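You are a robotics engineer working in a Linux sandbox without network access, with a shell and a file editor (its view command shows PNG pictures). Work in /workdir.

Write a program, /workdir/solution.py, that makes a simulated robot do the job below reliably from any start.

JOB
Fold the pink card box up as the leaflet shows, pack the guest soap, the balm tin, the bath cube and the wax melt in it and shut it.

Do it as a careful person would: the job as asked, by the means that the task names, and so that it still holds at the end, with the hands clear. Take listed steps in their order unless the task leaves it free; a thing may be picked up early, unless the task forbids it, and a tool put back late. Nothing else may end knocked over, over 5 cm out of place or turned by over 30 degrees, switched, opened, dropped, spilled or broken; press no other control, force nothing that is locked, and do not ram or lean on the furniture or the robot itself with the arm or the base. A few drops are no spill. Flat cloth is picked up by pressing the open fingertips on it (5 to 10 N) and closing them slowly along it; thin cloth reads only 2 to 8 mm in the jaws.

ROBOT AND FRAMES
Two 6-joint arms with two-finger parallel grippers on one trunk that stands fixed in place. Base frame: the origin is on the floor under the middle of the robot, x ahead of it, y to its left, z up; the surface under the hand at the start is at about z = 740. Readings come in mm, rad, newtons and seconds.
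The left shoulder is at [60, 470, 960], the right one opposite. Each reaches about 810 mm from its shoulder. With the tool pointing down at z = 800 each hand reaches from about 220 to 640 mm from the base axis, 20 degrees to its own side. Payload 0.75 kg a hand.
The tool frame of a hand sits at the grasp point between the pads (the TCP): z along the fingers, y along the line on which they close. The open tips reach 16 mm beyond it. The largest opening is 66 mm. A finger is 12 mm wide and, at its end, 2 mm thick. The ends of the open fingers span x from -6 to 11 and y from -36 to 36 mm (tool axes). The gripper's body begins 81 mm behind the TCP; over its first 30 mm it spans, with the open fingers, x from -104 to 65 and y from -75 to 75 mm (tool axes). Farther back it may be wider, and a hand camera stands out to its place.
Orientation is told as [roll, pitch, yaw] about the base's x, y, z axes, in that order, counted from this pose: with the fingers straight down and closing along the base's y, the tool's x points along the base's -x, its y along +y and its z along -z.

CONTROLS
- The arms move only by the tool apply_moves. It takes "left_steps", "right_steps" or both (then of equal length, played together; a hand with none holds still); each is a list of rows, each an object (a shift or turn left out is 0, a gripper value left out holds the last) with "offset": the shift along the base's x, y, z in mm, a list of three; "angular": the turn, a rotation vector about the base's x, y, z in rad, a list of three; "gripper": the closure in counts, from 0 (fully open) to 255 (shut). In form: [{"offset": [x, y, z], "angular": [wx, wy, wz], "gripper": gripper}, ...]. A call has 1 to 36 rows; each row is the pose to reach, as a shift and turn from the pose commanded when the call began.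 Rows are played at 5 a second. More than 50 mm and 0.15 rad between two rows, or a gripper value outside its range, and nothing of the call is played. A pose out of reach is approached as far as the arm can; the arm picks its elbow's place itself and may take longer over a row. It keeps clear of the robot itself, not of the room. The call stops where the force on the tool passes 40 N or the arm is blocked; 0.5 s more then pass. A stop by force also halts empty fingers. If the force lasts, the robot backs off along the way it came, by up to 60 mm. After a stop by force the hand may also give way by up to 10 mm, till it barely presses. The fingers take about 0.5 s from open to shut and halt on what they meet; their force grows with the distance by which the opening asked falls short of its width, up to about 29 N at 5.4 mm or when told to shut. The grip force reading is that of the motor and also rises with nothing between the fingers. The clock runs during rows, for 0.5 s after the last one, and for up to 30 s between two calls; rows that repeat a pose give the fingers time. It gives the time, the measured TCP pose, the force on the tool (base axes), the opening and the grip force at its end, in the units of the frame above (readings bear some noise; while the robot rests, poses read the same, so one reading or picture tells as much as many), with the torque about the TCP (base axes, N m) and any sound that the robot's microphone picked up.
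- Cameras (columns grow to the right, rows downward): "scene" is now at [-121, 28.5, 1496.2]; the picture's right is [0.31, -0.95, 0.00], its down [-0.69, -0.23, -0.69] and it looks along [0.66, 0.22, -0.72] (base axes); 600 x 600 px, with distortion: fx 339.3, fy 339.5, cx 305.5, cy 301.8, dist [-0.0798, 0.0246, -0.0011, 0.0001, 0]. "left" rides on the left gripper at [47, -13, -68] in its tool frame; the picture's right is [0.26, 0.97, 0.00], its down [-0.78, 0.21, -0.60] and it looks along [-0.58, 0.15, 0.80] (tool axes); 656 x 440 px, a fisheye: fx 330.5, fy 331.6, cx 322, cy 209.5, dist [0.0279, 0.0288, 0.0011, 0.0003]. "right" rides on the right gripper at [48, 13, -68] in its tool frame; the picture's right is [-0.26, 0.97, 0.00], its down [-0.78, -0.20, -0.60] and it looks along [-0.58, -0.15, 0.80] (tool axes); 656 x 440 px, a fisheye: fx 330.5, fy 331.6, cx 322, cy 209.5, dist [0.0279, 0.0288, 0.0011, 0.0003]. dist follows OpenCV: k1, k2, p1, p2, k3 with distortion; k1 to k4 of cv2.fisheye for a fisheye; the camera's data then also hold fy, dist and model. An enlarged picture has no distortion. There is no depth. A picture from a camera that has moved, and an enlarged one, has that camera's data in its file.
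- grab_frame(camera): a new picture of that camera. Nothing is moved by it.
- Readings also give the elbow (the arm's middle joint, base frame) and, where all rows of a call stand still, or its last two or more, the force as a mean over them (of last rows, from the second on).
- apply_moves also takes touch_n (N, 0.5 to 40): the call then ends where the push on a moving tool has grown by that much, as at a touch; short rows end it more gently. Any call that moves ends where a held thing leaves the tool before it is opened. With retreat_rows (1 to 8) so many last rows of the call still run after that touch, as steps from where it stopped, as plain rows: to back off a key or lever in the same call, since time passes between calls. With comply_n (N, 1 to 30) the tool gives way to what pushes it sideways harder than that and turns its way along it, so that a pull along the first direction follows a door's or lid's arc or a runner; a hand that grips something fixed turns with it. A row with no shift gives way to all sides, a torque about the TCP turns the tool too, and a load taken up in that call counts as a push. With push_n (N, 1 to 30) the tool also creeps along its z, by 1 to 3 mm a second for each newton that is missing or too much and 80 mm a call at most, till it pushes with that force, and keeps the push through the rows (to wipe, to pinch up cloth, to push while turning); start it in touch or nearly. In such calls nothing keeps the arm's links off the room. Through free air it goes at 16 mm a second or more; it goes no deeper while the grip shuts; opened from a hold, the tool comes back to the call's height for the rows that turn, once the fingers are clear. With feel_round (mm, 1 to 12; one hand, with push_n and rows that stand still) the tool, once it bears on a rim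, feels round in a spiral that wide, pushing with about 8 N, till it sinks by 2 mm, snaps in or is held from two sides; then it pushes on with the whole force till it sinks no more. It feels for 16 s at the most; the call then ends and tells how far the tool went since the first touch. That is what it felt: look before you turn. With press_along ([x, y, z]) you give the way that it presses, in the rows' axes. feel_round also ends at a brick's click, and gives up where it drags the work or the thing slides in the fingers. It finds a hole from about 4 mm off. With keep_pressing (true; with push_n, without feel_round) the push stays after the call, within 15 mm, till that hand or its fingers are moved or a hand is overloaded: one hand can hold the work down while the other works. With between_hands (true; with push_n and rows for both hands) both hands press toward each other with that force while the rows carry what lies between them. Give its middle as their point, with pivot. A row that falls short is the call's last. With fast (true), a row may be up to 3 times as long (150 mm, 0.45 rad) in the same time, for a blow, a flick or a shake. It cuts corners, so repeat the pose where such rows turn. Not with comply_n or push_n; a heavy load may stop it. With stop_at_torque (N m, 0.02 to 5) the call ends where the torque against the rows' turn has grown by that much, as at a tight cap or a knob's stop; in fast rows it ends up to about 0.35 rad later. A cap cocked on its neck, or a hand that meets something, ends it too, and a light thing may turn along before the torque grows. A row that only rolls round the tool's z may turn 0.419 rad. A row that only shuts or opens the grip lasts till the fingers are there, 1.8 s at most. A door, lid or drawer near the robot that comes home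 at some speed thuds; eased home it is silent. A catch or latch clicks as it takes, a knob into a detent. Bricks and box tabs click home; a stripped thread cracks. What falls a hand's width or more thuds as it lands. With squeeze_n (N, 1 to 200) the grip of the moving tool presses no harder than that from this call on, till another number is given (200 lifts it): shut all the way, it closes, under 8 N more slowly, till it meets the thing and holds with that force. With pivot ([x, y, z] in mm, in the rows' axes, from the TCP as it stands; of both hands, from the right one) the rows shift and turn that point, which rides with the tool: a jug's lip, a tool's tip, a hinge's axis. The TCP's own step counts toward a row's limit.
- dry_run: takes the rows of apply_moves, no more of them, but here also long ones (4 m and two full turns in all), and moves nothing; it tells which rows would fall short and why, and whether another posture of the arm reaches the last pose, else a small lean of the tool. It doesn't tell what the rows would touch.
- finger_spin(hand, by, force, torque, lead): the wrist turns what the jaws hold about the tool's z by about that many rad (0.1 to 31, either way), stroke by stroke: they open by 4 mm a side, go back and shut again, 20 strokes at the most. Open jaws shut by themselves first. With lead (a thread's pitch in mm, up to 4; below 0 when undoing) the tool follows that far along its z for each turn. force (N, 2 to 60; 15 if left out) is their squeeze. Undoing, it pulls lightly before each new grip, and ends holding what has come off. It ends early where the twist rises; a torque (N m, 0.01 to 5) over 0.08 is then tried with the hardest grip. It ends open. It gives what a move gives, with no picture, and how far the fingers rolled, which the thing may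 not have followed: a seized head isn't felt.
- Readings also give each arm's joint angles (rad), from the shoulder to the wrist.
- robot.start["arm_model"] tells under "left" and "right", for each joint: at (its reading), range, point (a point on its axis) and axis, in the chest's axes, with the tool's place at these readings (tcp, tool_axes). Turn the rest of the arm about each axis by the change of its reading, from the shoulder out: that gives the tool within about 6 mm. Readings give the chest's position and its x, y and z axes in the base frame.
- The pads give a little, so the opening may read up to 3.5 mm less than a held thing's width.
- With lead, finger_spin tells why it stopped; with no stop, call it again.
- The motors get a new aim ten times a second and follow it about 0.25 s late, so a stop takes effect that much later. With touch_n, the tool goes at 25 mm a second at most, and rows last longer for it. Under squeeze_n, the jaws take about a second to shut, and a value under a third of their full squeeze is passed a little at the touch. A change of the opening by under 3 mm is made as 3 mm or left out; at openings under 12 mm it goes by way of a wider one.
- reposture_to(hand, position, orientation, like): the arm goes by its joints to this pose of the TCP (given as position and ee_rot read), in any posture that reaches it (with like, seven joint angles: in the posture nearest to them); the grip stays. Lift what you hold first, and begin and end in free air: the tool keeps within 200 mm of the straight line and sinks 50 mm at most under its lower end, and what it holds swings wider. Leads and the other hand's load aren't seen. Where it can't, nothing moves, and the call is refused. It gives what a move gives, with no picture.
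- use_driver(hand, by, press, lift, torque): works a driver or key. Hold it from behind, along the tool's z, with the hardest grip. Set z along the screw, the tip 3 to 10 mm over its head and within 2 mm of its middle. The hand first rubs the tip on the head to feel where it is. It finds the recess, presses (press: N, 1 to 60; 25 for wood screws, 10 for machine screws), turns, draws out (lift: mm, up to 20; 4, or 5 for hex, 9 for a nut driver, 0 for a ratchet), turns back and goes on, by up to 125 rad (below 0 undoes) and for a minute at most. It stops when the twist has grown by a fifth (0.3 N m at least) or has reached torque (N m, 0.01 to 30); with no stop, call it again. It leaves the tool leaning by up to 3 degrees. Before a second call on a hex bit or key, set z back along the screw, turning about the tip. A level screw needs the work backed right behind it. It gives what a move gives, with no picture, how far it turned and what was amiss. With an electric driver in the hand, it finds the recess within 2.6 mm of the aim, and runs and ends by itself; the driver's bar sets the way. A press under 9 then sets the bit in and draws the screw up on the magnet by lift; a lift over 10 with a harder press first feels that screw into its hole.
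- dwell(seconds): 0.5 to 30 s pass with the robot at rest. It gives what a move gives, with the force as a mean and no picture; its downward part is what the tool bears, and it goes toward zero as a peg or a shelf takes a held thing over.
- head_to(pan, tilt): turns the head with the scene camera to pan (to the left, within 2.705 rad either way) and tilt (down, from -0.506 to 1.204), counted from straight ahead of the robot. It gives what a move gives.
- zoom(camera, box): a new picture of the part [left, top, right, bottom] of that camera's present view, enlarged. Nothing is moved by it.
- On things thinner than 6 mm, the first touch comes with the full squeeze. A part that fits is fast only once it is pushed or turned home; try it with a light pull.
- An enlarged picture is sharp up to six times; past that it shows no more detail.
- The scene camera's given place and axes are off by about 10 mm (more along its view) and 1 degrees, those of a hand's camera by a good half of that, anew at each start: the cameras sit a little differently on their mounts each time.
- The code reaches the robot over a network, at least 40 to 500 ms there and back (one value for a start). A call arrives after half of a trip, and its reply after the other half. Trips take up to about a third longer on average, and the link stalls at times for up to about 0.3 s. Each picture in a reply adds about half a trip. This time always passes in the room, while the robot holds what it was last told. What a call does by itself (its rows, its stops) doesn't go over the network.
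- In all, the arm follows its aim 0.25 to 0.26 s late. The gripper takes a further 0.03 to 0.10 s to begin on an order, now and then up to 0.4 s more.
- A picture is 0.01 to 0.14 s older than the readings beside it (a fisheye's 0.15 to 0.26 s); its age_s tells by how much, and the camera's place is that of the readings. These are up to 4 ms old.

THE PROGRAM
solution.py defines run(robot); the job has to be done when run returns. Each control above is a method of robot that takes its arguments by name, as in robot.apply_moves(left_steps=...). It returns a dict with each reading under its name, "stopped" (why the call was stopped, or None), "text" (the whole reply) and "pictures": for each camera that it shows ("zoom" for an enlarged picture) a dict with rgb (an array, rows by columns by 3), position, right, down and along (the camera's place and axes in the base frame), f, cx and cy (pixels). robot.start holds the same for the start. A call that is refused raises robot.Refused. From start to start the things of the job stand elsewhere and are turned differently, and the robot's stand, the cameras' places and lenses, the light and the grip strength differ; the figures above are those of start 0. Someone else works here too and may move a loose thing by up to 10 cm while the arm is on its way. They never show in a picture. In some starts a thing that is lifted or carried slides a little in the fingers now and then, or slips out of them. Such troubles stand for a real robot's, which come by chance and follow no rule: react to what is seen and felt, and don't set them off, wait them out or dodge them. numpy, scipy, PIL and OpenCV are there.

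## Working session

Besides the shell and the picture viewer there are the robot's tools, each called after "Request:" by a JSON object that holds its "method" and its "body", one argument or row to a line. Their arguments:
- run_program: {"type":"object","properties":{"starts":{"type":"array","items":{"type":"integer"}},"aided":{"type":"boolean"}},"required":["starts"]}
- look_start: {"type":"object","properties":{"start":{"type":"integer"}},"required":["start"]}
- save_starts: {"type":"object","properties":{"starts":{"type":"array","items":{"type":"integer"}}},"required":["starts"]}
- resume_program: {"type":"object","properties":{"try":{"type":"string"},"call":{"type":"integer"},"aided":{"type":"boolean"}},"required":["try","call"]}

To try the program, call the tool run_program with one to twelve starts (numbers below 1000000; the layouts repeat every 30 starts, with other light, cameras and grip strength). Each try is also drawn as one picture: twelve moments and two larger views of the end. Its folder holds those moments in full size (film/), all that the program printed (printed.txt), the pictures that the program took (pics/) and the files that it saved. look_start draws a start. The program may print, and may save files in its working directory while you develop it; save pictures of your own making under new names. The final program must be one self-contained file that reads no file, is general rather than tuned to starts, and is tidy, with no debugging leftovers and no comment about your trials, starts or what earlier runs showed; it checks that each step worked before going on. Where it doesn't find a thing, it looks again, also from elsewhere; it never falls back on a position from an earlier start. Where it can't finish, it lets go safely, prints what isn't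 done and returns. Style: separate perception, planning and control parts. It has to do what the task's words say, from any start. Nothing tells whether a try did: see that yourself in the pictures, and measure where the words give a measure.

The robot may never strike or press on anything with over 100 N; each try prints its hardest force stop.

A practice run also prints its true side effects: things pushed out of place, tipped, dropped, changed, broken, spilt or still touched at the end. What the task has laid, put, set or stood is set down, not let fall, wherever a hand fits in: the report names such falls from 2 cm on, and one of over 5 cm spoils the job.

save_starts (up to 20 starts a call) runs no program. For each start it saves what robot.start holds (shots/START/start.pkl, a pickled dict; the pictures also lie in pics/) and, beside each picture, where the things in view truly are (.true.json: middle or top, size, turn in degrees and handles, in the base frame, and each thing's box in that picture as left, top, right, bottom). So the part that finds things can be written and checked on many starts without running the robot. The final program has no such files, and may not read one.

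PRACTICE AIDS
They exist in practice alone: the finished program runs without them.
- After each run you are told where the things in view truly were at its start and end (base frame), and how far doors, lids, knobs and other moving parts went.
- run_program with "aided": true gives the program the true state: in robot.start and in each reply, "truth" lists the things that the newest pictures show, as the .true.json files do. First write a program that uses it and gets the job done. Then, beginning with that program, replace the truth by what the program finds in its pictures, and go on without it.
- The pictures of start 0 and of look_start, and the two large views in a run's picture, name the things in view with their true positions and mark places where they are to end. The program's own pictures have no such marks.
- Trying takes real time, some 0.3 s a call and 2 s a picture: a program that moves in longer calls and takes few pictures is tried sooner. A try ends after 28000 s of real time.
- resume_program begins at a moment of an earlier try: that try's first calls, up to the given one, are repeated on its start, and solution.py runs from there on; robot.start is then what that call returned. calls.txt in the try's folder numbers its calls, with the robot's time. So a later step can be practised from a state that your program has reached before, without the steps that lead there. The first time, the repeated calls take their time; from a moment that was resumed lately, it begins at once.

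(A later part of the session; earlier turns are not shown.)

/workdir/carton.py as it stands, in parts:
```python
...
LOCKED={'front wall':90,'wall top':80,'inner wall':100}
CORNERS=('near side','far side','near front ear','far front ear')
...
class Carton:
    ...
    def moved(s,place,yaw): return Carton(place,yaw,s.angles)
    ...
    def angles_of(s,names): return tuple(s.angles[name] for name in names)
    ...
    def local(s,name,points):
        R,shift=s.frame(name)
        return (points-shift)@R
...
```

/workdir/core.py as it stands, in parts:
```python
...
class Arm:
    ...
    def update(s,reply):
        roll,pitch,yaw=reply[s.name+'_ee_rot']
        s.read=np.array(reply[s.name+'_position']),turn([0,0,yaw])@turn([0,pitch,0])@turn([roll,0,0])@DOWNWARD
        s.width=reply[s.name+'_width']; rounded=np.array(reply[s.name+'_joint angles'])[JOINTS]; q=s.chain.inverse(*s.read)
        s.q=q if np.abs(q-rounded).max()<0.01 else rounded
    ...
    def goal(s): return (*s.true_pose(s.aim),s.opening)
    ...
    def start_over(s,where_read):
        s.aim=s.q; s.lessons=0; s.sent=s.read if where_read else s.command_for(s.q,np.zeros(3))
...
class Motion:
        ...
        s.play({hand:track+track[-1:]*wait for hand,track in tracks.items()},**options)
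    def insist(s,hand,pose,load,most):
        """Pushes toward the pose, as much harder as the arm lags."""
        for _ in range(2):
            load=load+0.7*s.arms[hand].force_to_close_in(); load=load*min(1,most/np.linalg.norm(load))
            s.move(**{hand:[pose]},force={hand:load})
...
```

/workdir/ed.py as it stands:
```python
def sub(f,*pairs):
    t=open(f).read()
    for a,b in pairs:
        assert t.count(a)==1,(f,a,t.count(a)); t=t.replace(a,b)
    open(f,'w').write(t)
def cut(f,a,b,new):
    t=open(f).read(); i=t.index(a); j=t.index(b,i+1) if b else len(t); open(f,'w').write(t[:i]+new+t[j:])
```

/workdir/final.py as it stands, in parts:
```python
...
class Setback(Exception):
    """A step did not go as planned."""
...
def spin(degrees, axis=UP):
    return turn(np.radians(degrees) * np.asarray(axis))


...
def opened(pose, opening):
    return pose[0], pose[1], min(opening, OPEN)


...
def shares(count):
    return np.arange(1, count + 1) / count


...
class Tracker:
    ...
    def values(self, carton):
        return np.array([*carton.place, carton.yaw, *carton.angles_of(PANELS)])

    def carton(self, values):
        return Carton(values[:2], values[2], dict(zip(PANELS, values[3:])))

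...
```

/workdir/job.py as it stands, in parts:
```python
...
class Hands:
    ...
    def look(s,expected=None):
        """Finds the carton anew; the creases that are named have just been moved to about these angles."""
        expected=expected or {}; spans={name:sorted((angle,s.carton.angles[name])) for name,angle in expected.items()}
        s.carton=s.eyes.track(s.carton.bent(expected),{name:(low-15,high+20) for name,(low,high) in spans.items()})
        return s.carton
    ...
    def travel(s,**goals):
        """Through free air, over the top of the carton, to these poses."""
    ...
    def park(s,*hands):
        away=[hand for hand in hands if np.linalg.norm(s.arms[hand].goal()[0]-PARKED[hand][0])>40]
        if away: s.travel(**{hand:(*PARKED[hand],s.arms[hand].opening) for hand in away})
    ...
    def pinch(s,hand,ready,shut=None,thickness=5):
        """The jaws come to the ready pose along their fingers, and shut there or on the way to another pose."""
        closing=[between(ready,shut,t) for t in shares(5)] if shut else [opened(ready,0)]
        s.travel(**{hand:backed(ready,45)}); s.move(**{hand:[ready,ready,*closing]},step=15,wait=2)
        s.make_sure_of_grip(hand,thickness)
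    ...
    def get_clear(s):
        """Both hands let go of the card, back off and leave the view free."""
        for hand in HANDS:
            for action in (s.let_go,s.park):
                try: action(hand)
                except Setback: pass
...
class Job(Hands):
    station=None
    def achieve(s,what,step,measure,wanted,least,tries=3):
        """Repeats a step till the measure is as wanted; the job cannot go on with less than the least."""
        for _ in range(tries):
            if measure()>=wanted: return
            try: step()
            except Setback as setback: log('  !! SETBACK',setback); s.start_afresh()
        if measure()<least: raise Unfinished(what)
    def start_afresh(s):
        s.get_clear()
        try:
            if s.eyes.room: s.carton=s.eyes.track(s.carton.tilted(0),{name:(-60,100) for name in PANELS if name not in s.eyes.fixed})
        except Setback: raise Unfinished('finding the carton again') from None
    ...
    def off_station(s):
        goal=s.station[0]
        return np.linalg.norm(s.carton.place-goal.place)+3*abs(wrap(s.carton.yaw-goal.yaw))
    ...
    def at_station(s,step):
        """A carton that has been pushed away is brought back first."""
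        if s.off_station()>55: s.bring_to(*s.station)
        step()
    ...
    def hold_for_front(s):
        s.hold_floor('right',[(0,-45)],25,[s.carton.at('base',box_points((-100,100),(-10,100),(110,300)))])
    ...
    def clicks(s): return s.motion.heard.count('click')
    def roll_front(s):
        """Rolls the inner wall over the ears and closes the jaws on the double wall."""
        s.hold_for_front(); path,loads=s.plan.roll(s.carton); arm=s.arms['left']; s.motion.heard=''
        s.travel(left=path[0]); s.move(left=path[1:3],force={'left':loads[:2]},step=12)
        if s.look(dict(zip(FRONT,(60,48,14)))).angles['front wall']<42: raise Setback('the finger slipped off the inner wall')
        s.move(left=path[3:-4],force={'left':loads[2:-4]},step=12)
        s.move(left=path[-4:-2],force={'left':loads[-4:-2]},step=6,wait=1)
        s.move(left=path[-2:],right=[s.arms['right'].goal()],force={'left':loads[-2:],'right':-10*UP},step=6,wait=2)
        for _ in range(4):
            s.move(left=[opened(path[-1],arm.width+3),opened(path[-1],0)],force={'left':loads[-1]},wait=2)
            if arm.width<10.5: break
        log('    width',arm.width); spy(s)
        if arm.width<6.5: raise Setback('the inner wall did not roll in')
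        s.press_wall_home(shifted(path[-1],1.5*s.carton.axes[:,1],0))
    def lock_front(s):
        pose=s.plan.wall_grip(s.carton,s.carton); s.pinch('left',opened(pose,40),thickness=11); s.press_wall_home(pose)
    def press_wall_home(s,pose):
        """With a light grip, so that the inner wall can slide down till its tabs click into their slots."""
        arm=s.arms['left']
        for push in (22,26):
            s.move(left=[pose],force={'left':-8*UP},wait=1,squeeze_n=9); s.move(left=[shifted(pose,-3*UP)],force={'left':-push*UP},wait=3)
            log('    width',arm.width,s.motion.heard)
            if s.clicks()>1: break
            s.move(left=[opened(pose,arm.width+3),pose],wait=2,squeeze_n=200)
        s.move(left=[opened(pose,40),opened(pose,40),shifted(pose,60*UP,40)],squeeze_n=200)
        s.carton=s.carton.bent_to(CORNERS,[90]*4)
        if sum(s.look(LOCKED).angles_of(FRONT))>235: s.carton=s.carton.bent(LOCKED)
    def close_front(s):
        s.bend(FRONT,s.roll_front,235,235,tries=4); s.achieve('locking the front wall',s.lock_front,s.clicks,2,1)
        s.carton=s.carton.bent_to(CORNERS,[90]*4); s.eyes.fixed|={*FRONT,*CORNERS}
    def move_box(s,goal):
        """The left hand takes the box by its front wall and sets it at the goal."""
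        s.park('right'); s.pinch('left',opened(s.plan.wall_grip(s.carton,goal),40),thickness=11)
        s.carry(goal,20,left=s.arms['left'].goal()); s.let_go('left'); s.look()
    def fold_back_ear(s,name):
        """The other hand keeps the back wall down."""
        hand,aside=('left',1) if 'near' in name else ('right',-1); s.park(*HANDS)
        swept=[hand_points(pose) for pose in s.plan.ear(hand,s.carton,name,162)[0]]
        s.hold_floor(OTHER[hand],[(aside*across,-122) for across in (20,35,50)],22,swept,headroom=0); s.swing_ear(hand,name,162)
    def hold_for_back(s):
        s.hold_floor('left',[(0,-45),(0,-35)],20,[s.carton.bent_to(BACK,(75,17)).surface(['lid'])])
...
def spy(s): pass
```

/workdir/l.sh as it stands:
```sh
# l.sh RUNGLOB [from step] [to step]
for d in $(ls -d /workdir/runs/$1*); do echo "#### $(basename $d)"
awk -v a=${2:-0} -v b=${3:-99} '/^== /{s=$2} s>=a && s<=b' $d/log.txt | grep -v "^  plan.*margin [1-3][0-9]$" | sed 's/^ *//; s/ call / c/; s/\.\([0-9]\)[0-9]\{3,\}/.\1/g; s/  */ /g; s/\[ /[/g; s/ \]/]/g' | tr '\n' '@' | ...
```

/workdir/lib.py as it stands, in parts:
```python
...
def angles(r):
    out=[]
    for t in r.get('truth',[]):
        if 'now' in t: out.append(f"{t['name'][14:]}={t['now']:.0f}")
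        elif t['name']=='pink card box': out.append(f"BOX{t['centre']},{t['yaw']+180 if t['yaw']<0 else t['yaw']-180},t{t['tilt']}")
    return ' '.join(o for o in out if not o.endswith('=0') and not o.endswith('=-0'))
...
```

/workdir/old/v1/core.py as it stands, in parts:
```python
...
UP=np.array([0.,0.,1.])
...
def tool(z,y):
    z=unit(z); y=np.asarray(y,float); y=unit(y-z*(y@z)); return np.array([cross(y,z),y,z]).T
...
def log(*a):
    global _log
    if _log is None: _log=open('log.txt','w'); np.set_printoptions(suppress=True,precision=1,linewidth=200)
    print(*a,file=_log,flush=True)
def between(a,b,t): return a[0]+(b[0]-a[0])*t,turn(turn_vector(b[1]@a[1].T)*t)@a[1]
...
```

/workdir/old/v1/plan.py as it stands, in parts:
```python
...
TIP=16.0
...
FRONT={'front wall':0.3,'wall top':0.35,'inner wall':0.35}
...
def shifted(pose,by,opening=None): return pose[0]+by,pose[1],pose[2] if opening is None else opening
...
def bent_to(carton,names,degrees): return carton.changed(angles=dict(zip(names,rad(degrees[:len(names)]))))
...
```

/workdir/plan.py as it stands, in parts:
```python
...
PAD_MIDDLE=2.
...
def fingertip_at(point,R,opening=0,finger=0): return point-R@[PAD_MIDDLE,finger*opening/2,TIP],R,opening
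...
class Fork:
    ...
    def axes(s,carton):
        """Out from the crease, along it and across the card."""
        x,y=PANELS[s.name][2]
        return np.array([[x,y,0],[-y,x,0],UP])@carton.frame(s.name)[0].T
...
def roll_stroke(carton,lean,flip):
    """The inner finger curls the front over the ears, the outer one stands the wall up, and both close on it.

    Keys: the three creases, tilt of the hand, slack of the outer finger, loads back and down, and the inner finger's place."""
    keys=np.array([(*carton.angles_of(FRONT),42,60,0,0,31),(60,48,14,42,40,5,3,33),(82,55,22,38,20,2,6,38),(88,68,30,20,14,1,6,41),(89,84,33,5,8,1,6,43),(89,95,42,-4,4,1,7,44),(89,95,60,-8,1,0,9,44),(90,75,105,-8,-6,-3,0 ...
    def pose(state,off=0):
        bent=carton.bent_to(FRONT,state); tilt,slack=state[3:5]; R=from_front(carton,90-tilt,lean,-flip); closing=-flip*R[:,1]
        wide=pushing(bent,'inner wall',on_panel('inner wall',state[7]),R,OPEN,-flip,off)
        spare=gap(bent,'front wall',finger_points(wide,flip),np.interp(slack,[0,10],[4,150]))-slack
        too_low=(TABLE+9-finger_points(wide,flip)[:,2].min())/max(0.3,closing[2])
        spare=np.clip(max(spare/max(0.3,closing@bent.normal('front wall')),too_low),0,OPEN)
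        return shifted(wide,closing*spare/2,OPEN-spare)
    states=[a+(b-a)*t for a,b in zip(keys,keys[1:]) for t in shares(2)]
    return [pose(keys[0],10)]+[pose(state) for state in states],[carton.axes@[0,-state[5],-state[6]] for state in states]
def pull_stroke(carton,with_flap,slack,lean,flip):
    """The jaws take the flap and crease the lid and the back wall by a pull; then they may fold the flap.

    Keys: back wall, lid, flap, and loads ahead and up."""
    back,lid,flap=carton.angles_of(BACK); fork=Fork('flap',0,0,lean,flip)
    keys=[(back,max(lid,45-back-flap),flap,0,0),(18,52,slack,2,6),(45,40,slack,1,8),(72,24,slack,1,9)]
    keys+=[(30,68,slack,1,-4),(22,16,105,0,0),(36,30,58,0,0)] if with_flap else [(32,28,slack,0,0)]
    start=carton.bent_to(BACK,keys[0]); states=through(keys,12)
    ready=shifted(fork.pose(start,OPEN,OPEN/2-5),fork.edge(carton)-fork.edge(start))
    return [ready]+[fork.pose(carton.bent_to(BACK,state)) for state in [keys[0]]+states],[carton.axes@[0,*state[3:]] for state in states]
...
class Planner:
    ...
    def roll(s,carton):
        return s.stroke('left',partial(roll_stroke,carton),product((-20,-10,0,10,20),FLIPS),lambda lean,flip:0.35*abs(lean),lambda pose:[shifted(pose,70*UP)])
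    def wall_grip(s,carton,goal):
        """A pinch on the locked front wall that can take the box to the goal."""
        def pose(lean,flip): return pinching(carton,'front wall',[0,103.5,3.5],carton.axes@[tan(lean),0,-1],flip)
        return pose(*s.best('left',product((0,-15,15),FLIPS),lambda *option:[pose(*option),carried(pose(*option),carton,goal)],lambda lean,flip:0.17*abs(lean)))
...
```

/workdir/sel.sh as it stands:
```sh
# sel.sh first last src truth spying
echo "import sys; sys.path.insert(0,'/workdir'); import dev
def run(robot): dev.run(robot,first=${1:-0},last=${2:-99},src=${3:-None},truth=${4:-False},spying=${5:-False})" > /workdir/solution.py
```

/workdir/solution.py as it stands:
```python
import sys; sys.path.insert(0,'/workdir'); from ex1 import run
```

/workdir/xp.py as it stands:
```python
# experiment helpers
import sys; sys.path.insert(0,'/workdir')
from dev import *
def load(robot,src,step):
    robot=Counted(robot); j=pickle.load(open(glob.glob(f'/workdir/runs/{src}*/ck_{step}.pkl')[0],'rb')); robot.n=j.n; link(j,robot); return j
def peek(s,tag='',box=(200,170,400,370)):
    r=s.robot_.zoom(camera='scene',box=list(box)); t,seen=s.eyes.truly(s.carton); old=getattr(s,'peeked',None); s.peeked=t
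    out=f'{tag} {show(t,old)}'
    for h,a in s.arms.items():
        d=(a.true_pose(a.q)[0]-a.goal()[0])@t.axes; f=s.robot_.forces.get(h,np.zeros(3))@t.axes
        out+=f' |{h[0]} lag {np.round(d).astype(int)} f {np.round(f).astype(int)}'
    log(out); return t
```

Request:
{"method": "resume_program", "body": {
  "try": "076_start39",
  "call": 156,
  "aided": true
}}

```text
start 39: the program ran to its end; ended at 414 s after 31 calls; force stops 0; side effects: none; picture: runs/080_start39/film.png
truly, at the start (base frame, mm): pink card box middle [462.0, -11.0, 741.0], turned -174.0 degrees; guest soap middle [384.0, 289.0, 757.0], turned -83.0 degrees; pink card box inside top [462.0, -13.0, 743.0], turned -174.0 degrees; balm tin middle [453.0, 271.0, 755.0], turned -87.0 degrees; bath cube middle [517.0, 305.0, 758.0], turned -94.0 degrees; wax melt middle [586.0, 289.0, 755.0], turned -81.0 degrees; pink card box right side middle [340.0, -23.0, 741.0], turned to 0.0 degrees (shut 90.0, open 0.0); pink card box right back ear middle [352.0, -130.0, 741.0], turned to 0.0 degrees (shut 90.0, open 0.0); pink card box right front ear middle [330.0, 84.0, 741.0], turned to -0.0 degrees (shut 90.0, open 0.0); pink card box back wall middle [473.0, -118.0, 741.0], turned to -0.0 degrees (shut 90.0, open 0.0); pink card box front wall middle [451.0, 96.0, 741.0], turned to -0.0 degrees (shut 90.0, open 0.0); pink card box wall top middle [448.0, 125.0, 741.0], turned to -0.0 degrees (shut 90.0, open 0.0); pink card box right lid wing middle [373.0, -234.0, 741.0], turned to 0.0 degrees (shut 90.0, open 0.0); treat tray middle [485.0, 279.0, 745.0], turned -87.0 degrees; pink card box inner wall middle [445.0, 153.0, 741.0], turned to -0.0 degrees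 (shut 90.0, open 0.0); pink card box lid middle [483.0, -219.0, 741.0], turned to 0.0 degrees (shut 90.0, open 0.0)
truly, at the end (base frame, mm): pink card box middle [399.0, -30.0, 742.0], turned -148.0 degrees; guest soap middle [384.0, 289.0, 757.0], turned -83.0 degrees; pink card box inside top [400.0, -32.0, 743.0], turned -148.0 degrees; balm tin middle [453.0, 271.0, 755.0], turned -87.0 degrees; bath cube middle [517.0, 305.0, 758.0], turned -94.0 degrees; wax melt middle [586.0, 289.0, 755.0], turned -81.0 degrees; pink card box wall top middle [358.0, 36.0, 793.0], turned to 80.0 degrees (shut 90.0, open 0.0); pink card box back wall middle [457.0, -121.0, 742.0], turned to -0.1 degrees (shut 90.0, open 0.0); pink card box inner wall middle [360.0, 33.0, 769.0], turned to 99.0 degrees (shut 90.0, open 0.0); pink card box front wall middle [356.0, 39.0, 767.0], turned to 89.5 degrees (shut 90.0, open 0.0); pink card box right front ear middle [300.0, 0.0, 768.0], turned to 89.6 degrees (shut 90.0, open 0.0); pink card box right side middle [317.0, -82.0, 767.0], turned to 88.9 degrees (shut 90.0, open 0.0); pink card box left side middle [481.0, 21.0, 767.0], turned to 88.9 degrees (shut 90.0, open 0.0); pink card box right back ear middle [358.0, -177.0, 767.0], turned to -34.3 degrees (shut 90.0, open 0.0); pink card box left back ear middle [549.0, -57.0, 767.0], turned to -33.3 degrees (shut 90.0, open 0.0); pink card box lid middle [508.0, -203.0, 770.0], turned to 21.6 degrees (shut 90.0, open 0.0)
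truly, parts that move: pink card box right side turns from 90 (shut) to 0 (open) degrees: 0 at the start, 0 to 90 on the way, 88.9 at the end; pink card box right back ear turns from 90 (shut) to 0 (open) degrees: 0 at the start, -34.3 to 0 on the way, -34.3 at the end; pink card box right front ear turns from 90 (shut) to 0 (open) degrees: -0 at the start, -0 to 90 on the way, 89.6 at the end; pink card box back wall turns from 90 (shut) to 0 (open) degrees: -0 at the start, -1.2 to 2.7 on the way, -0.1 at the end; pink card box front wall turns from 90 (shut) to 0 (open) degrees: -0 at the start, -0 to 90.5 on the way, 89.5 at the end; pink card box wall top turns from 90 (shut) to 0 (open) degrees: -0 at the start, -0 to 96.5 on the way, 80 at the end; pink card box right lid wing turns from 90 (shut) to 0 (open) degrees: 0 at the start, 0 to 0 on the way, 0 at the end; pink card box inner wall turns from 90 (shut) to 0 (open) degrees: -0 at the start, -0 to 111.7 on the way, 99 at the end
```

```bash
cd /workdir; cat runs/080_start39/log.txt | cut -c1-170
```

```text
  plan left (-20, 1) margin 30
k6 (399,-22,32.4) F=89 T=96 I=63 L=18 fs=90 ffe=90 fbe=-33 ns=90 nfe=90 nbe=-34 |l lag [ 2  3 -7] f [-3 13  4] |r lag [0 0 0] f [-5 -3 22]
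eased (399,-21,32.4)  |l lag [ 2  3 -8] f [-2 13  2] |r lag [0 0 0] f [-8 -1 15]
  text: stopped in row 1 (left hand): the held thing left the tool; the commanded pose is now the measured one
stopped w19.8  (399,-20,32.2) T=74 I=98 |l lag [0 0 0] f [ 1 -5  1] |r lag [0 0 0] f [0 0 1]
       [89.1 73.5 98.  88.7 88.7 89.5 89.5]
shut w8.6  (401,-24,32.5) T=68 I=112 B=3 |l lag [ 2 -1  4] f [  5 -15  -5] |r lag [ 1 -1  2] f [-1 -2  3]
       [ 90.3  68.4 111.7  88.2  88.4  89.9  89.8]
tip [ 0.  77.3 11.2] [[-0.9  0.  -0.3]
 [-0.1  1.   0.1]
 [ 0.3  0.1 -0.9]]
[[-0.9  0.  -0.3]
 [ 0.   1.  -0.1]
 [ 0.3 -0.1 -0.9]]
open6 w14.4  (400,-23,33.0) T=72 I=102 |l lag [ 1 -4  7] f [  2 -15  -6] |r lag [ 1 -1  2] f [0 0 1]
       [ 89.3  71.5 101.8  88.2  88.3  89.6  89.6]
shut6 w12.1  (400,-22,32.6) I=105 |l lag [ 2 -3  6] f [ 2 -9 -7] |r lag [ 0 -1  2] f [ 0 -1  2]
       [ 89.5  70.1 105.2  88.2  88.2  89.6  89.6]
0 w8.3  (398,-20,32.0) I=109 |l lag [2 2 2] f [-2 12  4] |r lag [0 1 2] f [0 0 0]
       [ 89.9  70.8 109.4  88.4  88.4  89.6  89.6]
-6 w8.6  (400,-22,32.3) T=75 I=106 |l lag [2 0 3] f [-2 16  4] |r lag [0 1 2] f [0 0 0]
       [ 90.5  74.6 105.7  88.5  88.5  90.   90. ]
open6 w13.7  (401,-25,32.1)  |l lag [ 1 -5 10] f [  3 -14  -4] |r lag [0 1 2] f [0 0 0]
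       [ 89.7  74.5 104.4  88.6  88.6  89.6  89.6]
shut6 w9.4  (402,-26,32.0)  |l lag [ 1 -5  9] f [  2 -15   0] |r lag [0 1 2] f [0 1 2]
       [ 89.7  75.5 104.7  88.6  88.6  89.6  89.6]
  text: heard: click, click
0 w8.5 heard: click, click (400,-23,31.5) T=80 I=100 |l lag [ 2 -1  9] f [-1 12 10] |r lag [0 2 2] f [0 1 0]
       [ 89.6  80.4 100.1  88.7  88.7  89.6  89.6]
-12 w10.1 heard: click, click (403,-26,32.2)  |l lag [ 1 -5 11] f [-2 16  8] |r lag [0 2 2] f [0 0 0]
       [90.5 80.8 99.7 88.9 88.9 90.  90. ]
open w40.1 heard: click, click (403,-27,32.6)  |l lag [ 0 -5 10] f [ 0  0 -5] |r lag [0 2 2] f [ 0 -1  0]
       [89.5 80.  99.  88.9 88.9 89.6 89.6]
```

```bash
cd /workdir && cat > tmp/e.py <<'E'
import sys; sys.path.insert(0,'/workdir')
from ed import *
cut('job.py','    def roll_front(s):','    def move_box(s,goal):','''    def roll_front(s):
        """Rolls the inner wall over the ears and closes the jaws on the double wall; gives the pose of that grip."""
        s.hold_for_front(); path,loads=s.plan.roll(s.carton); arm=s.arms['left']; holder=[s.arms['right'].goal()]
        s.travel(left=path[0]); s.move(left=path[1:5],right=holder,force={'left':loads[:4],'right':-18*UP},step=12)
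        _,top,inner=s.carton.angles_of(FRONT)
        if s.look(dict(zip(FRONT,(60,max(top,48),max(inner,14))))).angles['front wall']<42: raise Setback('the finger slipped off the inner wall')
        s.move(left=path[5:-4],force={'left':loads[4:-4]},step=12)
        s.motion.persist(left=path[-4:-2],right=holder,force={'left':loads[-4:-2],'right':-14*UP},step=6,wait=1)
        s.motion.persist(left=path[-2:],right=holder,force={'left':loads[-2:],'right':-10*UP},step=6,wait=2)
        for _ in range(4):
            s.motion.persist(left=[opened(path[-1],arm.width+3),opened(path[-1],0)],force={'left':loads[-1]},wait=2)
            if arm.width<10.5: break
        log('    width',arm.width); spy(s)
        if arm.width<6.5: raise Setback('the inner wall did not roll in')
        return shifted(path[-1],1.5*s.carton.axes[:,1],0)
    def take_front(s,goal):
        """The left hand takes the double wall, in a way that lets it carry the box to the goal."""
        pose=s.plan.wall_grip(s.carton,goal); s.pinch('left',opened(pose,40),thickness=11)
        return pose
    def press_wall_home(s,pose):
        """Till the tabs click: a light grip lets the inner wall slide down, and a firm one that rocks draws it down."""
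        move=s.motion.persist; leaning_out,leaning_in=rocking(s.carton,pose)
        for _ in range(4):
            if s.clicks(): break
            move(left=[pose],force={'left':-8*UP},wait=1,squeeze_n=9); move(left=[shifted(pose,-3*UP)],force={'left':-20*UP},wait=3)
            log('    width',s.arms['left'].width,s.motion.heard); spy(s)
            if s.clicks(): break
            move(left=[opened(pose,14),opened(leaning_out,14),opened(leaning_out,14),leaning_out],wait=3,squeeze_n=200)
            move(left=[between(leaning_out,leaning_in,0.5),leaning_in],force={'left':-10*UP},wait=2); spy(s)
        s.move(left=[opened(pose,40),opened(pose,40),shifted(pose,60*UP,40)],squeeze_n=200)
    def lock_front(s):
        rolled=sum(s.carton.angles_of(FRONT))>235
        if rolled: s.park('right')
        s.press_wall_home(s.take_front(s.carton) if rolled else s.roll_front())
        s.carton=s.carton.bent_to(CORNERS,[90]*4)
        if sum(s.look(LOCKED).angles_of(FRONT))>235: s.carton=s.carton.bent(LOCKED)
    def close_front(s):
        s.motion.heard=''; s.achieve('locking the front wall',partial(s.at_station,s.lock_front),s.clicks,1,1,tries=6)
        s.carton=s.carton.bent(LOCKED).bent_to(CORNERS,[90]*4); s.eyes.fixed|={*FRONT,*CORNERS}
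''')
sub('job.py',("        s.park('right'); s.pinch('left',opened(s.plan.wall_grip(s.carton,goal),40),thickness=11)\n","        s.park('right'); s.take_front(goal)\n"))
sub('core.py',("    def insist(s,","""    def persist(s,**move):
        \"\"\"A move that is taken up once more if it is stopped.\"\"\"
        try: s.move(**move)
        except Setback: s.move(**move)
    def insist(s,"""))
sub('plan.py',("""    keys=np.array([(*carton.angles_of(FRONT),42,60,0,0,31),(60,48""","""    now=carton.angles_of(FRONT)
    keys=np.array([(*now,42,60,0,0,31),(*now,42,60,0,0,31),(60,48"""),
("""    def pose(state,off=0):
        bent=carton.bent_to(FRONT,state); tilt,slack""","""    keys[:-1,:3]=np.maximum(keys[:-1,:3],now)
    if now[2]>35: keys[1:-1,4]=0
    def pose(state,off=0):
        bent=carton.bent_to(FRONT,state); tilt,slack"""),
("""    Keys: the three creases, tilt of the hand, slack""","""    A front that is curled already is stood up by the outer finger from the start.
    Keys: the three creases, tilt of the hand, slack"""),
("def pull_stroke(",'''def rocking(carton,grip):
    """A grip on the double wall, with the wrist leaning out and then in."""
    along,ahead=carton.axes.T[:2]; closing,pointing=grip[1].T[1:]
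    upright=tool(pointing-ahead*(pointing@ahead),np.sign(closing@ahead)*ahead)
    return [fingertip_at(grip[0]+grip[1]@[PAD_MIDDLE,0,TIP],spin(tilt,along)@upright) for tilt in (-6,6)]
def pull_stroke('''))
E
python3 tmp/e.py; cat > tmp/s2.py <<'E'
import sys; sys.path.insert(0,'/workdir')
from dev import *
j=pickle.load(open(f'/workdir/runs/076_start39/ck_9.pkl','rb'))
for st in ((22,35,6),(30,55,36),(28,44,64),(42,34,80)):
    c=j.carton.bent_to(FRONT,st); path,loads=j.plan.roll(c); print(st)
    for p in path:
        tips=[c.local('base',p[0]+p[1]@[2,f*p[2]/2,16])[1:] for f in (1,-1)]; print('  ',np.round(tips).astype(int).tolist(),round(p[2]),end='')
    print()
E
python3 tmp/s2.py; cat log.txt
```

```text
(22, 35, 6)
   [[200, 11], [163, 44]] 51   [[196, 11], [154, 49]] 57   [[196, 11], [154, 49]] 57   [[173, 28], [124, 73]] 66   [[140, 37], [91, 81]] 66   [[120, 37], [69, 80]] 66   [[101, 32], [49, 72]] 66   [[99, 31], [41, 63]] 66   [[98, 30], [36, 53]] 66   [[95, 31], [35, 45]] 62   [[92, 31], [35, 36]] 57   [[89, 28], [38, 28]] 51   [[87, 24], [43, 21]] 45   [[88, 20], [48, 16]] 40   [[87, 17], [54, 12]] 34   [[83, 13], [63, 10]] 20   [[79, 12], [73, 11]] 6
(30, 55, 36)
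   [[172, 22], [123, 66]] 66   [[163, 17], [114, 61]] 66   [[114, 61], [114, 61]] 0   [[96, 68], [96, 68]] 0   [[108, 42], [77, 70]] 42   [[97, 38], [61, 68]] 47   [[88, 30], [46, 63]] 54   [[87, 31], [40, 56]] 53   [[85, 31], [36, 49]] 52   [[84, 31], [36, 41]] 50   [[84, 30], [36, 34]] 48   [[83, 27], [39, 27]] 45   [[83, 24], [43, 21]] 41   [[84, 20], [48, 16]] 37   [[85, 17], [54, 12]] 32   [[82, 13], [63, 10]] 19   [[79, 12], [73, 11]] 6
(28, 44, 64)
   [[165, 18], [116, 62]] 66   [[158, 11], [109, 55]] 66   [[109, 55], [109, 55]] 0   [[119, 34], [91, 60]] 38   [[102, 32], [73, 59]] 40   [[92, 25], [59, 53]] 44   [[86, 14], [47, 44]] 49   [[85, 14], [45, 37]] 46   [[84, 15], [44, 29]] 43   [[84, 15], [46, 23]] 38   [[83, 14], [50, 17]] 34   [[83, 13], [53, 14]] 30   [[83, 12], [57, 11]] 27   [[84, 14], [57, 11]] 28   [[85, 15], [57, 11]] 29   [[82, 12], [65, 10]] 18   [[79, 12], [73, 11]] 6
(42, 34, 80)
   [[147, 22], [98, 66]] 66   [[143, 13], [94, 57]] 66   [[121, 33], [94, 57]] 35   [[108, 31], [82, 54]] 35   [[98, 25], [72, 49]] 36   [[90, 18], [61, 43]] 39   [[82, 11], [52, 34]] 38   [[82, 11], [51, 27]] 35   [[81, 10], [52, 21]] 31   [[84, 10], [56, 16]] 28   [[83, 9], [61, 11]] 22   [[83, 9], [65, 9]] 18   [[83, 8], [69, 7]] 14   [[84, 9], [69, 7]] 15   [[86, 9], [69, 7]] 17   [[82, 10], [71, 9]] 11   [[79, 12], [73, 11]] 6
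  plan left (-20, 1) margin 30
  plan left (-20, 1) margin 30
  plan left (-20, 1) margin 30
  plan left (-20, 1) margin 30
```

```bash
cd /workdir && cat > tmp/e.py <<'E'
import sys; sys.path.insert(0,'/workdir')
from ed import *
sub('plan.py',("    keys[:-1,:3]=np.maximum(keys[:-1,:3],now)\n","    keys[2:-1,:3]=np.maximum(keys[2:-1,:3],np.minimum(now,(90,95,60)))\n"),
("np.interp(slack,[0,10],[4,150])","np.interp(tilt,[-8,5],[4,150])"),
("    states=[a+(b-a)*t for a,b in zip(keys,keys[1:]) for t in shares(2)]\n","    states=[keys[1]]+[a+(b-a)*t for a,b in zip(keys[1:],keys[2:]) for t in shares(2)]\n"))
sub('job.py',("s.move(left=path[1:5],right=holder,force={'left':loads[:4]","s.move(left=path[1:4],right=holder,force={'left':loads[:3]"),("s.move(left=path[5:-4],force={'left':loads[4:-4]}","s.move(left=path[4:-4],force={'left':loads[3:-4]}"))
E
python3 tmp/e.py; python3 tmp/s2.py; cat > ex1.py <<'E'
from xp import *
def run(robot):
    s=load(robot,'076_start39',9); job.spy=spy
    for a in s.arms.values(): a.update(robot.start); a.start_over(False); a.opening=a.width
    s.holding={}; s.carton=s.carton.moved((417,-65),32.9).bent_to(FRONT,(28,44,68)); s.look()
    s.close_front()
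E
```

```text
(22, 35, 6)
   [[200, 11], [163, 44]] 51   [[196, 11], [154, 49]] 57   [[173, 28], [124, 73]] 66   [[140, 37], [91, 81]] 66   [[120, 37], [69, 80]] 66   [[101, 32], [49, 72]] 66   [[99, 31], [41, 63]] 66   [[98, 30], [36, 53]] 66   [[95, 31], [35, 45]] 62   [[92, 31], [35, 36]] 57   [[89, 28], [38, 28]] 51   [[87, 24], [43, 21]] 45   [[87, 20], [48, 16]] 40   [[86, 17], [54, 12]] 33   [[83, 13], [63, 10]] 20   [[79, 12], [73, 11]] 6
(30, 55, 36)
   [[172, 22], [123, 66]] 66   [[155, 24], [114, 61]] 55   [[125, 42], [96, 68]] 39   [[108, 42], [77, 70]] 42   [[97, 38], [61, 68]] 47   [[88, 30], [46, 63]] 54   [[87, 31], [40, 56]] 53   [[85, 31], [36, 49]] 52   [[84, 31], [36, 41]] 50   [[84, 30], [36, 34]] 48   [[83, 27], [39, 27]] 45   [[83, 24], [43, 21]] 41   [[85, 20], [48, 16]] 37   [[85, 17], [54, 12]] 32   [[82, 13], [63, 10]] 19   [[79, 12], [73, 11]] 6
(28, 44, 64)
   [[165, 18], [116, 62]] 66   [[151, 17], [109, 55]] 57   [[120, 35], [92, 61]] 38   [[103, 34], [73, 61]] 40   [[93, 27], [59, 56]] 45   [[86, 16], [46, 47]] 51   [[85, 16], [44, 40]] 48   [[84, 17], [42, 32]] 45   [[84, 17], [44, 25]] 41   [[83, 16], [47, 19]] 36   [[83, 15], [50, 15]] 33   [[83, 14], [54, 12]] 30   [[85, 15], [54, 12]] 31   [[85, 17], [54, 12]] 32   [[82, 13], [63, 10]] 19   [[79, 12], [73, 11]] 6
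(42, 34, 80)
   [[147, 22], [98, 66]] 66   [[121, 33], [94, 57]] 36   [[112, 35], [84, 60]] 37   [[103, 34], [73, 61]] 40   [[93, 27], [59, 56]] 45   [[86, 16], [46, 47]] 51   [[85, 16], [44, 40]] 48   [[84, 17], [42, 32]] 45   [[84, 17], [44, 25]] 41   [[83, 16], [47, 19]] 36   [[83, 15], [50, 15]] 33   [[83, 14], [54, 12]] 30   [[85, 15], [54, 12]] 31   [[85, 17], [54, 12]] 32   [[82, 13], [63, 10]] 19   [[79, 12], [73, 11]] 6
```

Request:
{"method": "resume_program", "body": {
  "try": "076_start39",
  "call": 200,
  "aided": true
}}

```text
start 39: the program crashed; ended at 655 s after 95 calls; force stops 1, the hardest at 40 N; side effects: none; picture: runs/081_start39/film.png
truly, at the start (base frame, mm): pink card box middle [462.0, -11.0, 741.0], turned -174.0 degrees; guest soap middle [384.0, 289.0, 757.0], turned -83.0 degrees; pink card box inside top [462.0, -13.0, 743.0], turned -174.0 degrees; balm tin middle [453.0, 271.0, 755.0], turned -87.0 degrees; bath cube middle [517.0, 305.0, 758.0], turned -94.0 degrees; wax melt middle [586.0, 289.0, 755.0], turned -81.0 degrees; pink card box right side middle [340.0, -23.0, 741.0], turned to 0.0 degrees (shut 90.0, open 0.0); pink card box right back ear middle [352.0, -130.0, 741.0], turned to 0.0 degrees (shut 90.0, open 0.0); pink card box right front ear middle [330.0, 84.0, 741.0], turned to -0.0 degrees (shut 90.0, open 0.0); pink card box back wall middle [473.0, -118.0, 741.0], turned to -0.0 degrees (shut 90.0, open 0.0); pink card box front wall middle [451.0, 96.0, 741.0], turned to -0.0 degrees (shut 90.0, open 0.0); pink card box wall top middle [448.0, 125.0, 741.0], turned to -0.0 degrees (shut 90.0, open 0.0); pink card box right lid wing middle [373.0, -234.0, 741.0], turned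 to 0.0 degrees (shut 90.0, open 0.0); treat tray middle [485.0, 279.0, 745.0], turned -87.0 degrees; pink card box inner wall middle [445.0, 153.0, 741.0], turned to -0.0 degrees (shut 90.0, open 0.0); pink card box lid middle [483.0, -219.0, 741.0], turned to 0.0 degrees (shut 90.0, open 0.0)
truly, at the end (base frame, mm): pink card box middle [403.0, -60.0, 742.0], turned -146.0 degrees; guest soap middle [384.0, 289.0, 757.0], turned -83.0 degrees; pink card box inside top [404.0, -61.0, 743.0], turned -146.0 degrees; balm tin middle [453.0, 271.0, 755.0], turned -87.0 degrees; bath cube middle [517.0, 305.0, 758.0], turned -94.0 degrees; wax melt middle [586.0, 289.0, 755.0], turned -81.0 degrees; pink card box inner wall middle [351.0, 19.0, 801.0], turned to 72.6 degrees (shut 90.0, open 0.0); pink card box back wall middle [462.0, -149.0, 742.0], turned to -0.1 degrees (shut 90.0, open 0.0); pink card box wall top middle [340.0, 36.0, 785.0], turned to 23.7 degrees (shut 90.0, open 0.0); pink card box left side middle [486.0, -5.0, 767.0], turned to 82.9 degrees (shut 90.0, open 0.0); pink card box front wall middle [349.0, 22.0, 762.0], turned to 51.2 degrees (shut 90.0, open 0.0); pink card box left front ear middle [417.0, 48.0, 770.0], turned to 81.7 degrees (shut 90.0, open 0.0); pink card box right side middle [320.0, -115.0, 767.0], turned to 83.1 degrees (shut 90.0, open 0.0); pink card box left back ear middle [555.0, -81.0, 765.0], turned to -33.2 degrees (shut 90.0, open 0.0); pink card box right front ear middle [299.0, -30.0, 770.0], turned to 81.8 degrees (shut 90.0, open 0.0); pink card box right back ear middle [363.0, -208.0, 765.0], turned to -34.3 degrees (shut 90.0, open 0.0)
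truly, parts that move: pink card box right side turns from 90 (shut) to 0 (open) degrees: 0 at the start, 0 to 92.4 on the way, 83.1 at the end; pink card box right back ear turns from 90 (shut) to 0 (open) degrees: 0 at the start, -34.3 to 0 on the way, -34.3 at the end; pink card box right front ear turns from 90 (shut) to 0 (open) degrees: -0 at the start, -0 to 124.6 on the way, 81.8 at the end; pink card box back wall turns from 90 (shut) to 0 (open) degrees: -0 at the start, -1.8 to 2.8 on the way, -0.1 at the end; pink card box front wall turns from 90 (shut) to 0 (open) degrees: -0 at the start, -0 to 91.5 on the way, 51.2 at the end; pink card box wall top turns from 90 (shut) to 0 (open) degrees: -0 at the start, -2.8 to 88.7 on the way, 23.7 at the end; pink card box right lid wing turns from 90 (shut) to 0 (open) degrees: 0 at the start, 0 to 0.2 on the way, 0.2 at the end; pink card box inner wall turns from 90 (shut) to 0 (open) degrees: -0 at the start, -0 to 123.5 on the way, 72.6 at the end
Traceback (most recent call last):
  File "/workdir/ex1.py", line 6, in run
    s.close_front()
    ~~~~~~~~~~~~~^^
  File "/workdir/job.py", line 224, in close_front
    s.motion.heard=''; s.achieve('locking the front wall',partial(s.at_station,s.lock_front),s.clicks,1,1,tries=6)
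                       ~~~~~~~~~^^^^^^^^^^^^^^^^^^^^^^^^^^^^^^^^^^^^^^^^^^^^^^^^^^^^^^^^^^^^^^^^^^^^^^^^^^^^^^^^^^
  File "/workdir/job.py", line 93, in achieve
    if measure()<least: raise Unfinished(what)
                        ^^^^^^^^^^^^^^^^^^^^^^
job.Unfinished: locking the front wall
```

```bash
cd /workdir; cat runs/081_start39/log.txt | cut -c1-170
```

```text
    157 (417,-65,32.9) F=28 T=44 I=68  
  plan right (0, 38, 0, 90) margin 21
    161 (416,-65,32.9)   
  plan left (10, -1) margin -1
    164 (416,-65,32.8) F=56 T=49 ERR ffe-13 nfe-14 
  F165l=38
  !! SETBACK the left hand cannot reach
    171 (417,-73,33.2) F=43 T=30 I=56 ffe=79  
  plan right (0, 38, 0, 90) margin 21
    174 (417,-73,33.2)  ERR I-8 
  !! SETBACK the left hand has no room
    179 (415,-76,33.3)   
  plan right (0, 38, 0, 90) margin 21
    182 (415,-76,33.3)  ERR I-8 
  !! SETBACK the left hand has no room
  F183r=32
    187 (415,-81,33.3)   
  plan right (0, 38, 0, 90) margin 21
  F189r=32
    190 (415,-81,33.3)  ERR I-8 
  !! SETBACK the left hand has no room
    195 (414,-84,33.4) ffe=85  
  plan right (0, 38, 0, 90) margin 21
    198 (415,-84,33.4)  ERR I-8 ffe+7 
  !! SETBACK the left hand has no room
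    203 (414,-88,33.6)   
  plan left (1, 20, 30, 180) margin 1
  plan right (0, 0, 0, 270) margin 30
    210 (402,-45,35.2)  ERR T+8 I-7 ffe+10 
  plan right (0, 30, 60, 0) margin 2
    215 (402,-45,35.2)  ERR T+9 I-6 ffe+10 
  plan left (-20, 1) margin 10
    220 (402,-44,35.2) F=61 T=48 ERR T+16 I-15 nfe-9 
  F221l=39
    width 8.6
      spy wall top=38 inner wall=124 front wall=90
    width 9.4 
      spy wall top=52 inner wall=121 front wall=90
      spy wall top=59 inner wall=121 front wall=90
    width 9.2 
      spy wall top=60 inner wall=119 front wall=90
      spy wall top=59 inner wall=120 front wall=90
    width 9.0 
      spy wall top=60 inner wall=119 front wall=90
      spy wall top=59 inner wall=120 front wall=90
    width 9.2 
      spy wall top=60 inner wall=119 front wall=90
      spy wall top=59 inner wall=120 front wall=90
    251 (408,-56,33.8) F=51 T=21 I=86 nfe=90 ERR I+13 ffe+8 nfe+8 
```

```bash
cd /workdir && cat > tmp/e.py <<'E'
import sys; sys.path.insert(0,'/workdir')
from ed import *
sub('job.py',("""            for action in (s.let_go,s.park):
""","""            for action in (s.park,) if hand in s.holding else (s.let_go,s.park):
"""),
("""            try: step()
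            except Setback as setback: log('  !! SETBACK',setback); s.start_afresh()
""","""            try: step(); s.leeway=55
            except Setback as setback: log('  !! SETBACK',setback); s.start_afresh(); s.leeway=20
"""),
("    station=None\n","    station,leeway=None,55\n"),
('''        """A carton that has been pushed away is brought back first."""
        if s.off_station()>55:''','''        """A carton that has been pushed away is brought back first, with less leeway after a setback."""
        if s.off_station()>s.leeway:'''))
E
python3 tmp/e.py; bash sel.sh 9 11 "'076_start39'" False True; cat solution.py
```

```text
import sys; sys.path.insert(0,'/workdir'); import dev
def run(robot): dev.run(robot,first=9,last=11,src='076_start39',truth=False,spying=True)
```

Request:
{"method": "resume_program", "body": {
  "try": "076_start39",
  "call": 156,
  "aided": true
}}

```text
start 39: the program ran to its end; ended at 422 s after 24 calls; force stops 0; side effects: none; picture: runs/082_start39/film.png
truly, at the start (base frame, mm): pink card box middle [462.0, -11.0, 741.0], turned -174.0 degrees; guest soap middle [384.0, 289.0, 757.0], turned -83.0 degrees; pink card box inside top [462.0, -13.0, 743.0], turned -174.0 degrees; balm tin middle [453.0, 271.0, 755.0], turned -87.0 degrees; bath cube middle [517.0, 305.0, 758.0], turned -94.0 degrees; wax melt middle [586.0, 289.0, 755.0], turned -81.0 degrees; pink card box right side middle [340.0, -23.0, 741.0], turned to 0.0 degrees (shut 90.0, open 0.0); pink card box right back ear middle [352.0, -130.0, 741.0], turned to 0.0 degrees (shut 90.0, open 0.0); pink card box right front ear middle [330.0, 84.0, 741.0], turned to -0.0 degrees (shut 90.0, open 0.0); pink card box back wall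 middle [473.0, -118.0, 741.0], turned to -0.0 degrees (shut 90.0, open 0.0); pink card box front wall middle [451.0, 96.0, 741.0], turned to -0.0 degrees (shut 90.0, open 0.0); pink card box wall top middle [448.0, 125.0, 741.0], turned to -0.0 degrees (shut 90.0, open 0.0); pink card box right lid wing middle [373.0, -234.0, 741.0], turned to 0.0 degrees (shut 90.0, open 0.0); treat tray middle [485.0, 279.0, 745.0], turned -87.0 degrees; pink card box inner wall middle [445.0, 153.0, 741.0], turned to -0.0 degrees (shut 90.0, open 0.0); pink card box lid middle [483.0, -219.0, 741.0], turned to 0.0 degrees (shut 90.0, open 0.0)
truly, at the end (base frame, mm): pink card box middle [405.0, -1.0, 742.0], turned 158.0 degrees; guest soap middle [384.0, 289.0, 757.0], turned -83.0 degrees; pink card box inside top [405.0, -3.0, 743.0], turned 158.0 degrees; balm tin middle [453.0, 271.0, 755.0], turned -87.0 degrees; bath cube middle [517.0, 305.0, 758.0], turned -94.0 degrees; wax melt middle [586.0, 289.0, 755.0], turned -81.0 degrees; pink card box wall top middle [434.0, 72.0, 793.0], turned to 78.4 degrees (shut 90.0, open 0.0); pink card box inner wall middle [433.0, 68.0, 769.0], turned to 100.6 degrees (shut 90.0, open 0.0); pink card box front wall middle [436.0, 75.0, 767.0], turned to 89.6 degrees (shut 90.0, open 0.0); pink card box left front ear middle [497.0, 46.0, 767.0], turned to 89.6 degrees (shut 90.0, open 0.0); pink card box right front ear middle [372.0, 97.0, 767.0], turned to 89.6 degrees (shut 90.0, open 0.0); pink card box left side middle [495.0, -37.0, 767.0], turned to 89.1 degrees (shut 90.0, open 0.0); pink card box right side middle [315.0, 35.0, 767.0], turned to 89.2 degrees (shut 90.0, open 0.0); pink card box back wall middle [365.0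, -101.0, 742.0], turned to -0.3 degrees (shut 90.0, open 0.0); pink card box left back ear middle [472.0, -138.0, 767.0], turned to -33.3 degrees (shut 90.0, open 0.0); pink card box lid flap middle [295.0, -275.0, 804.0], turned to 1.0 degrees (shut 90.0, open 0.0)
truly, parts that move: pink card box right side turns from 90 (shut) to 0 (open) degrees: 0 at the start, 0 to 89.9 on the way, 89.2 at the end; pink card box right back ear turns from 90 (shut) to 0 (open) degrees: 0 at the start, -34.3 to 0 on the way, -34.3 at the end; pink card box right front ear turns from 90 (shut) to 0 (open) degrees: -0 at the start, -0 to 90 on the way, 89.6 at the end; pink card box back wall turns from 90 (shut) to 0 (open) degrees: -0 at the start, -0.3 to 0.6 on the way, -0.3 at the end; pink card box front wall turns from 90 (shut) to 0 (open) degrees: -0 at the start, -0 to 90.5 on the way, 89.6 at the end; pink card box wall top turns from 90 (shut) to 0 (open) degrees: -0 at the start, -0 to 95.9 on the way, 78.4 at the end; pink card box right lid wing turns from 90 (shut) to 0 (open) degrees: 0 at the start, 0 to 0 on the way, 0 at the end; pink card box inner wall turns from 90 (shut) to 0 (open) degrees: -0 at the start, -0 to 111.7 on the way, 100.6 at the end
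```

```bash
cd /workdir; bash l.sh 082
```

```text
#### 082_start39
== 9 c156 t 0 ; 160 (399,-22,32.2) F=56 T=51 I=18 ERR I+8  ; width 9.5 ; spy front wall=90 inner wall=112 wall top=68 ; width 10.1  ; spy front wall=90 inner wall=105 wall top=75 ; text: heard: click, click ; spy inner wall=101 front wall=90 wall top=80 ; 173 (401,-19,31.6) F=74 T=80 I=100 fs=90 ffe=90 ns=88 nfe=90 ERR F-15 
== 10 c173 t 407.5 ; grip left 8.5 lag 2.8 ; 180 (409,2,-21.6) F=90 
== 11 c180 t 421.5
```

```bash
cd /workdir && bash sel.sh 0 99 None False False; cat solution.py; python3 fake.py 4
```

```text
import sys; sys.path.insert(0,'/workdir'); import dev
def run(robot): dev.run(robot,first=0,last=99,src=None,truth=False,spying=False)
Traceback (most recent call last):
  File "/workdir/fake.py", line 39, in <module>
    try: dry(n)
         ~~~^^^
  File "/workdir/fake.py", line 35, in dry
    geo._log=None; dev.run(Fake(n),last=last)
                   ~~~~~~~^^^^^^^^^^^^^^^^^^^
  File "/workdir/dev.py", line 86, in run
    try: step()
         ~~~~^^
  File "/workdir/job.py", line 224, in close_front
    s.motion.heard=''; s.achieve('locking the front wall',partial(s.at_station,s.lock_front),s.clicks,1,1,tries=6)
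                       ~~~~~~~~~^^^^^^^^^^^^^^^^^^^^^^^^^^^^^^^^^^^^^^^^^^^^^^^^^^^^^^^^^^^^^^^^^^^^^^^^^^^^^^^^^^
  File "/workdir/job.py", line 91, in achieve
    try: step(); s.leeway=55
         ~~~~^^
  File "/workdir/job.py", line 110, in at_station
    step()
    ~~~~^^
  File "/workdir/job.py", line 220, in lock_front
    s.press_wall_home(s.take_front(s.carton) if rolled else s.roll_front())
    ~~~~~~~~~~~~~~~~~^^^^^^^^^^^^^^^^^^^^^^^^^^^^^^^^^^^^^^^^^^^^^^^^^^^^^^
  File "/workdir/job.py", line 208, in press_wall_home
    move=s.motion.persist; leaning_out,leaning_in=rocking(s.carton,pose)
                                                  ~~~~~~~^^^^^^^^^^^^^^^
  File "/workdir/plan.py", line 136, in rocking
    along,ahead=carton.axes.T[:2]; closing,pointing=grip[1].T[1:]
                                                    ~~~~^^^
TypeError: 'NoneType' object is not subscriptable
Traceback (most recent call last):
  File "/workdir/fake.py", line 44, in <module>
    if w[0]=='==': step=w[1]; T=w[-1]
       ~^^^
IndexError: list index out of range
```

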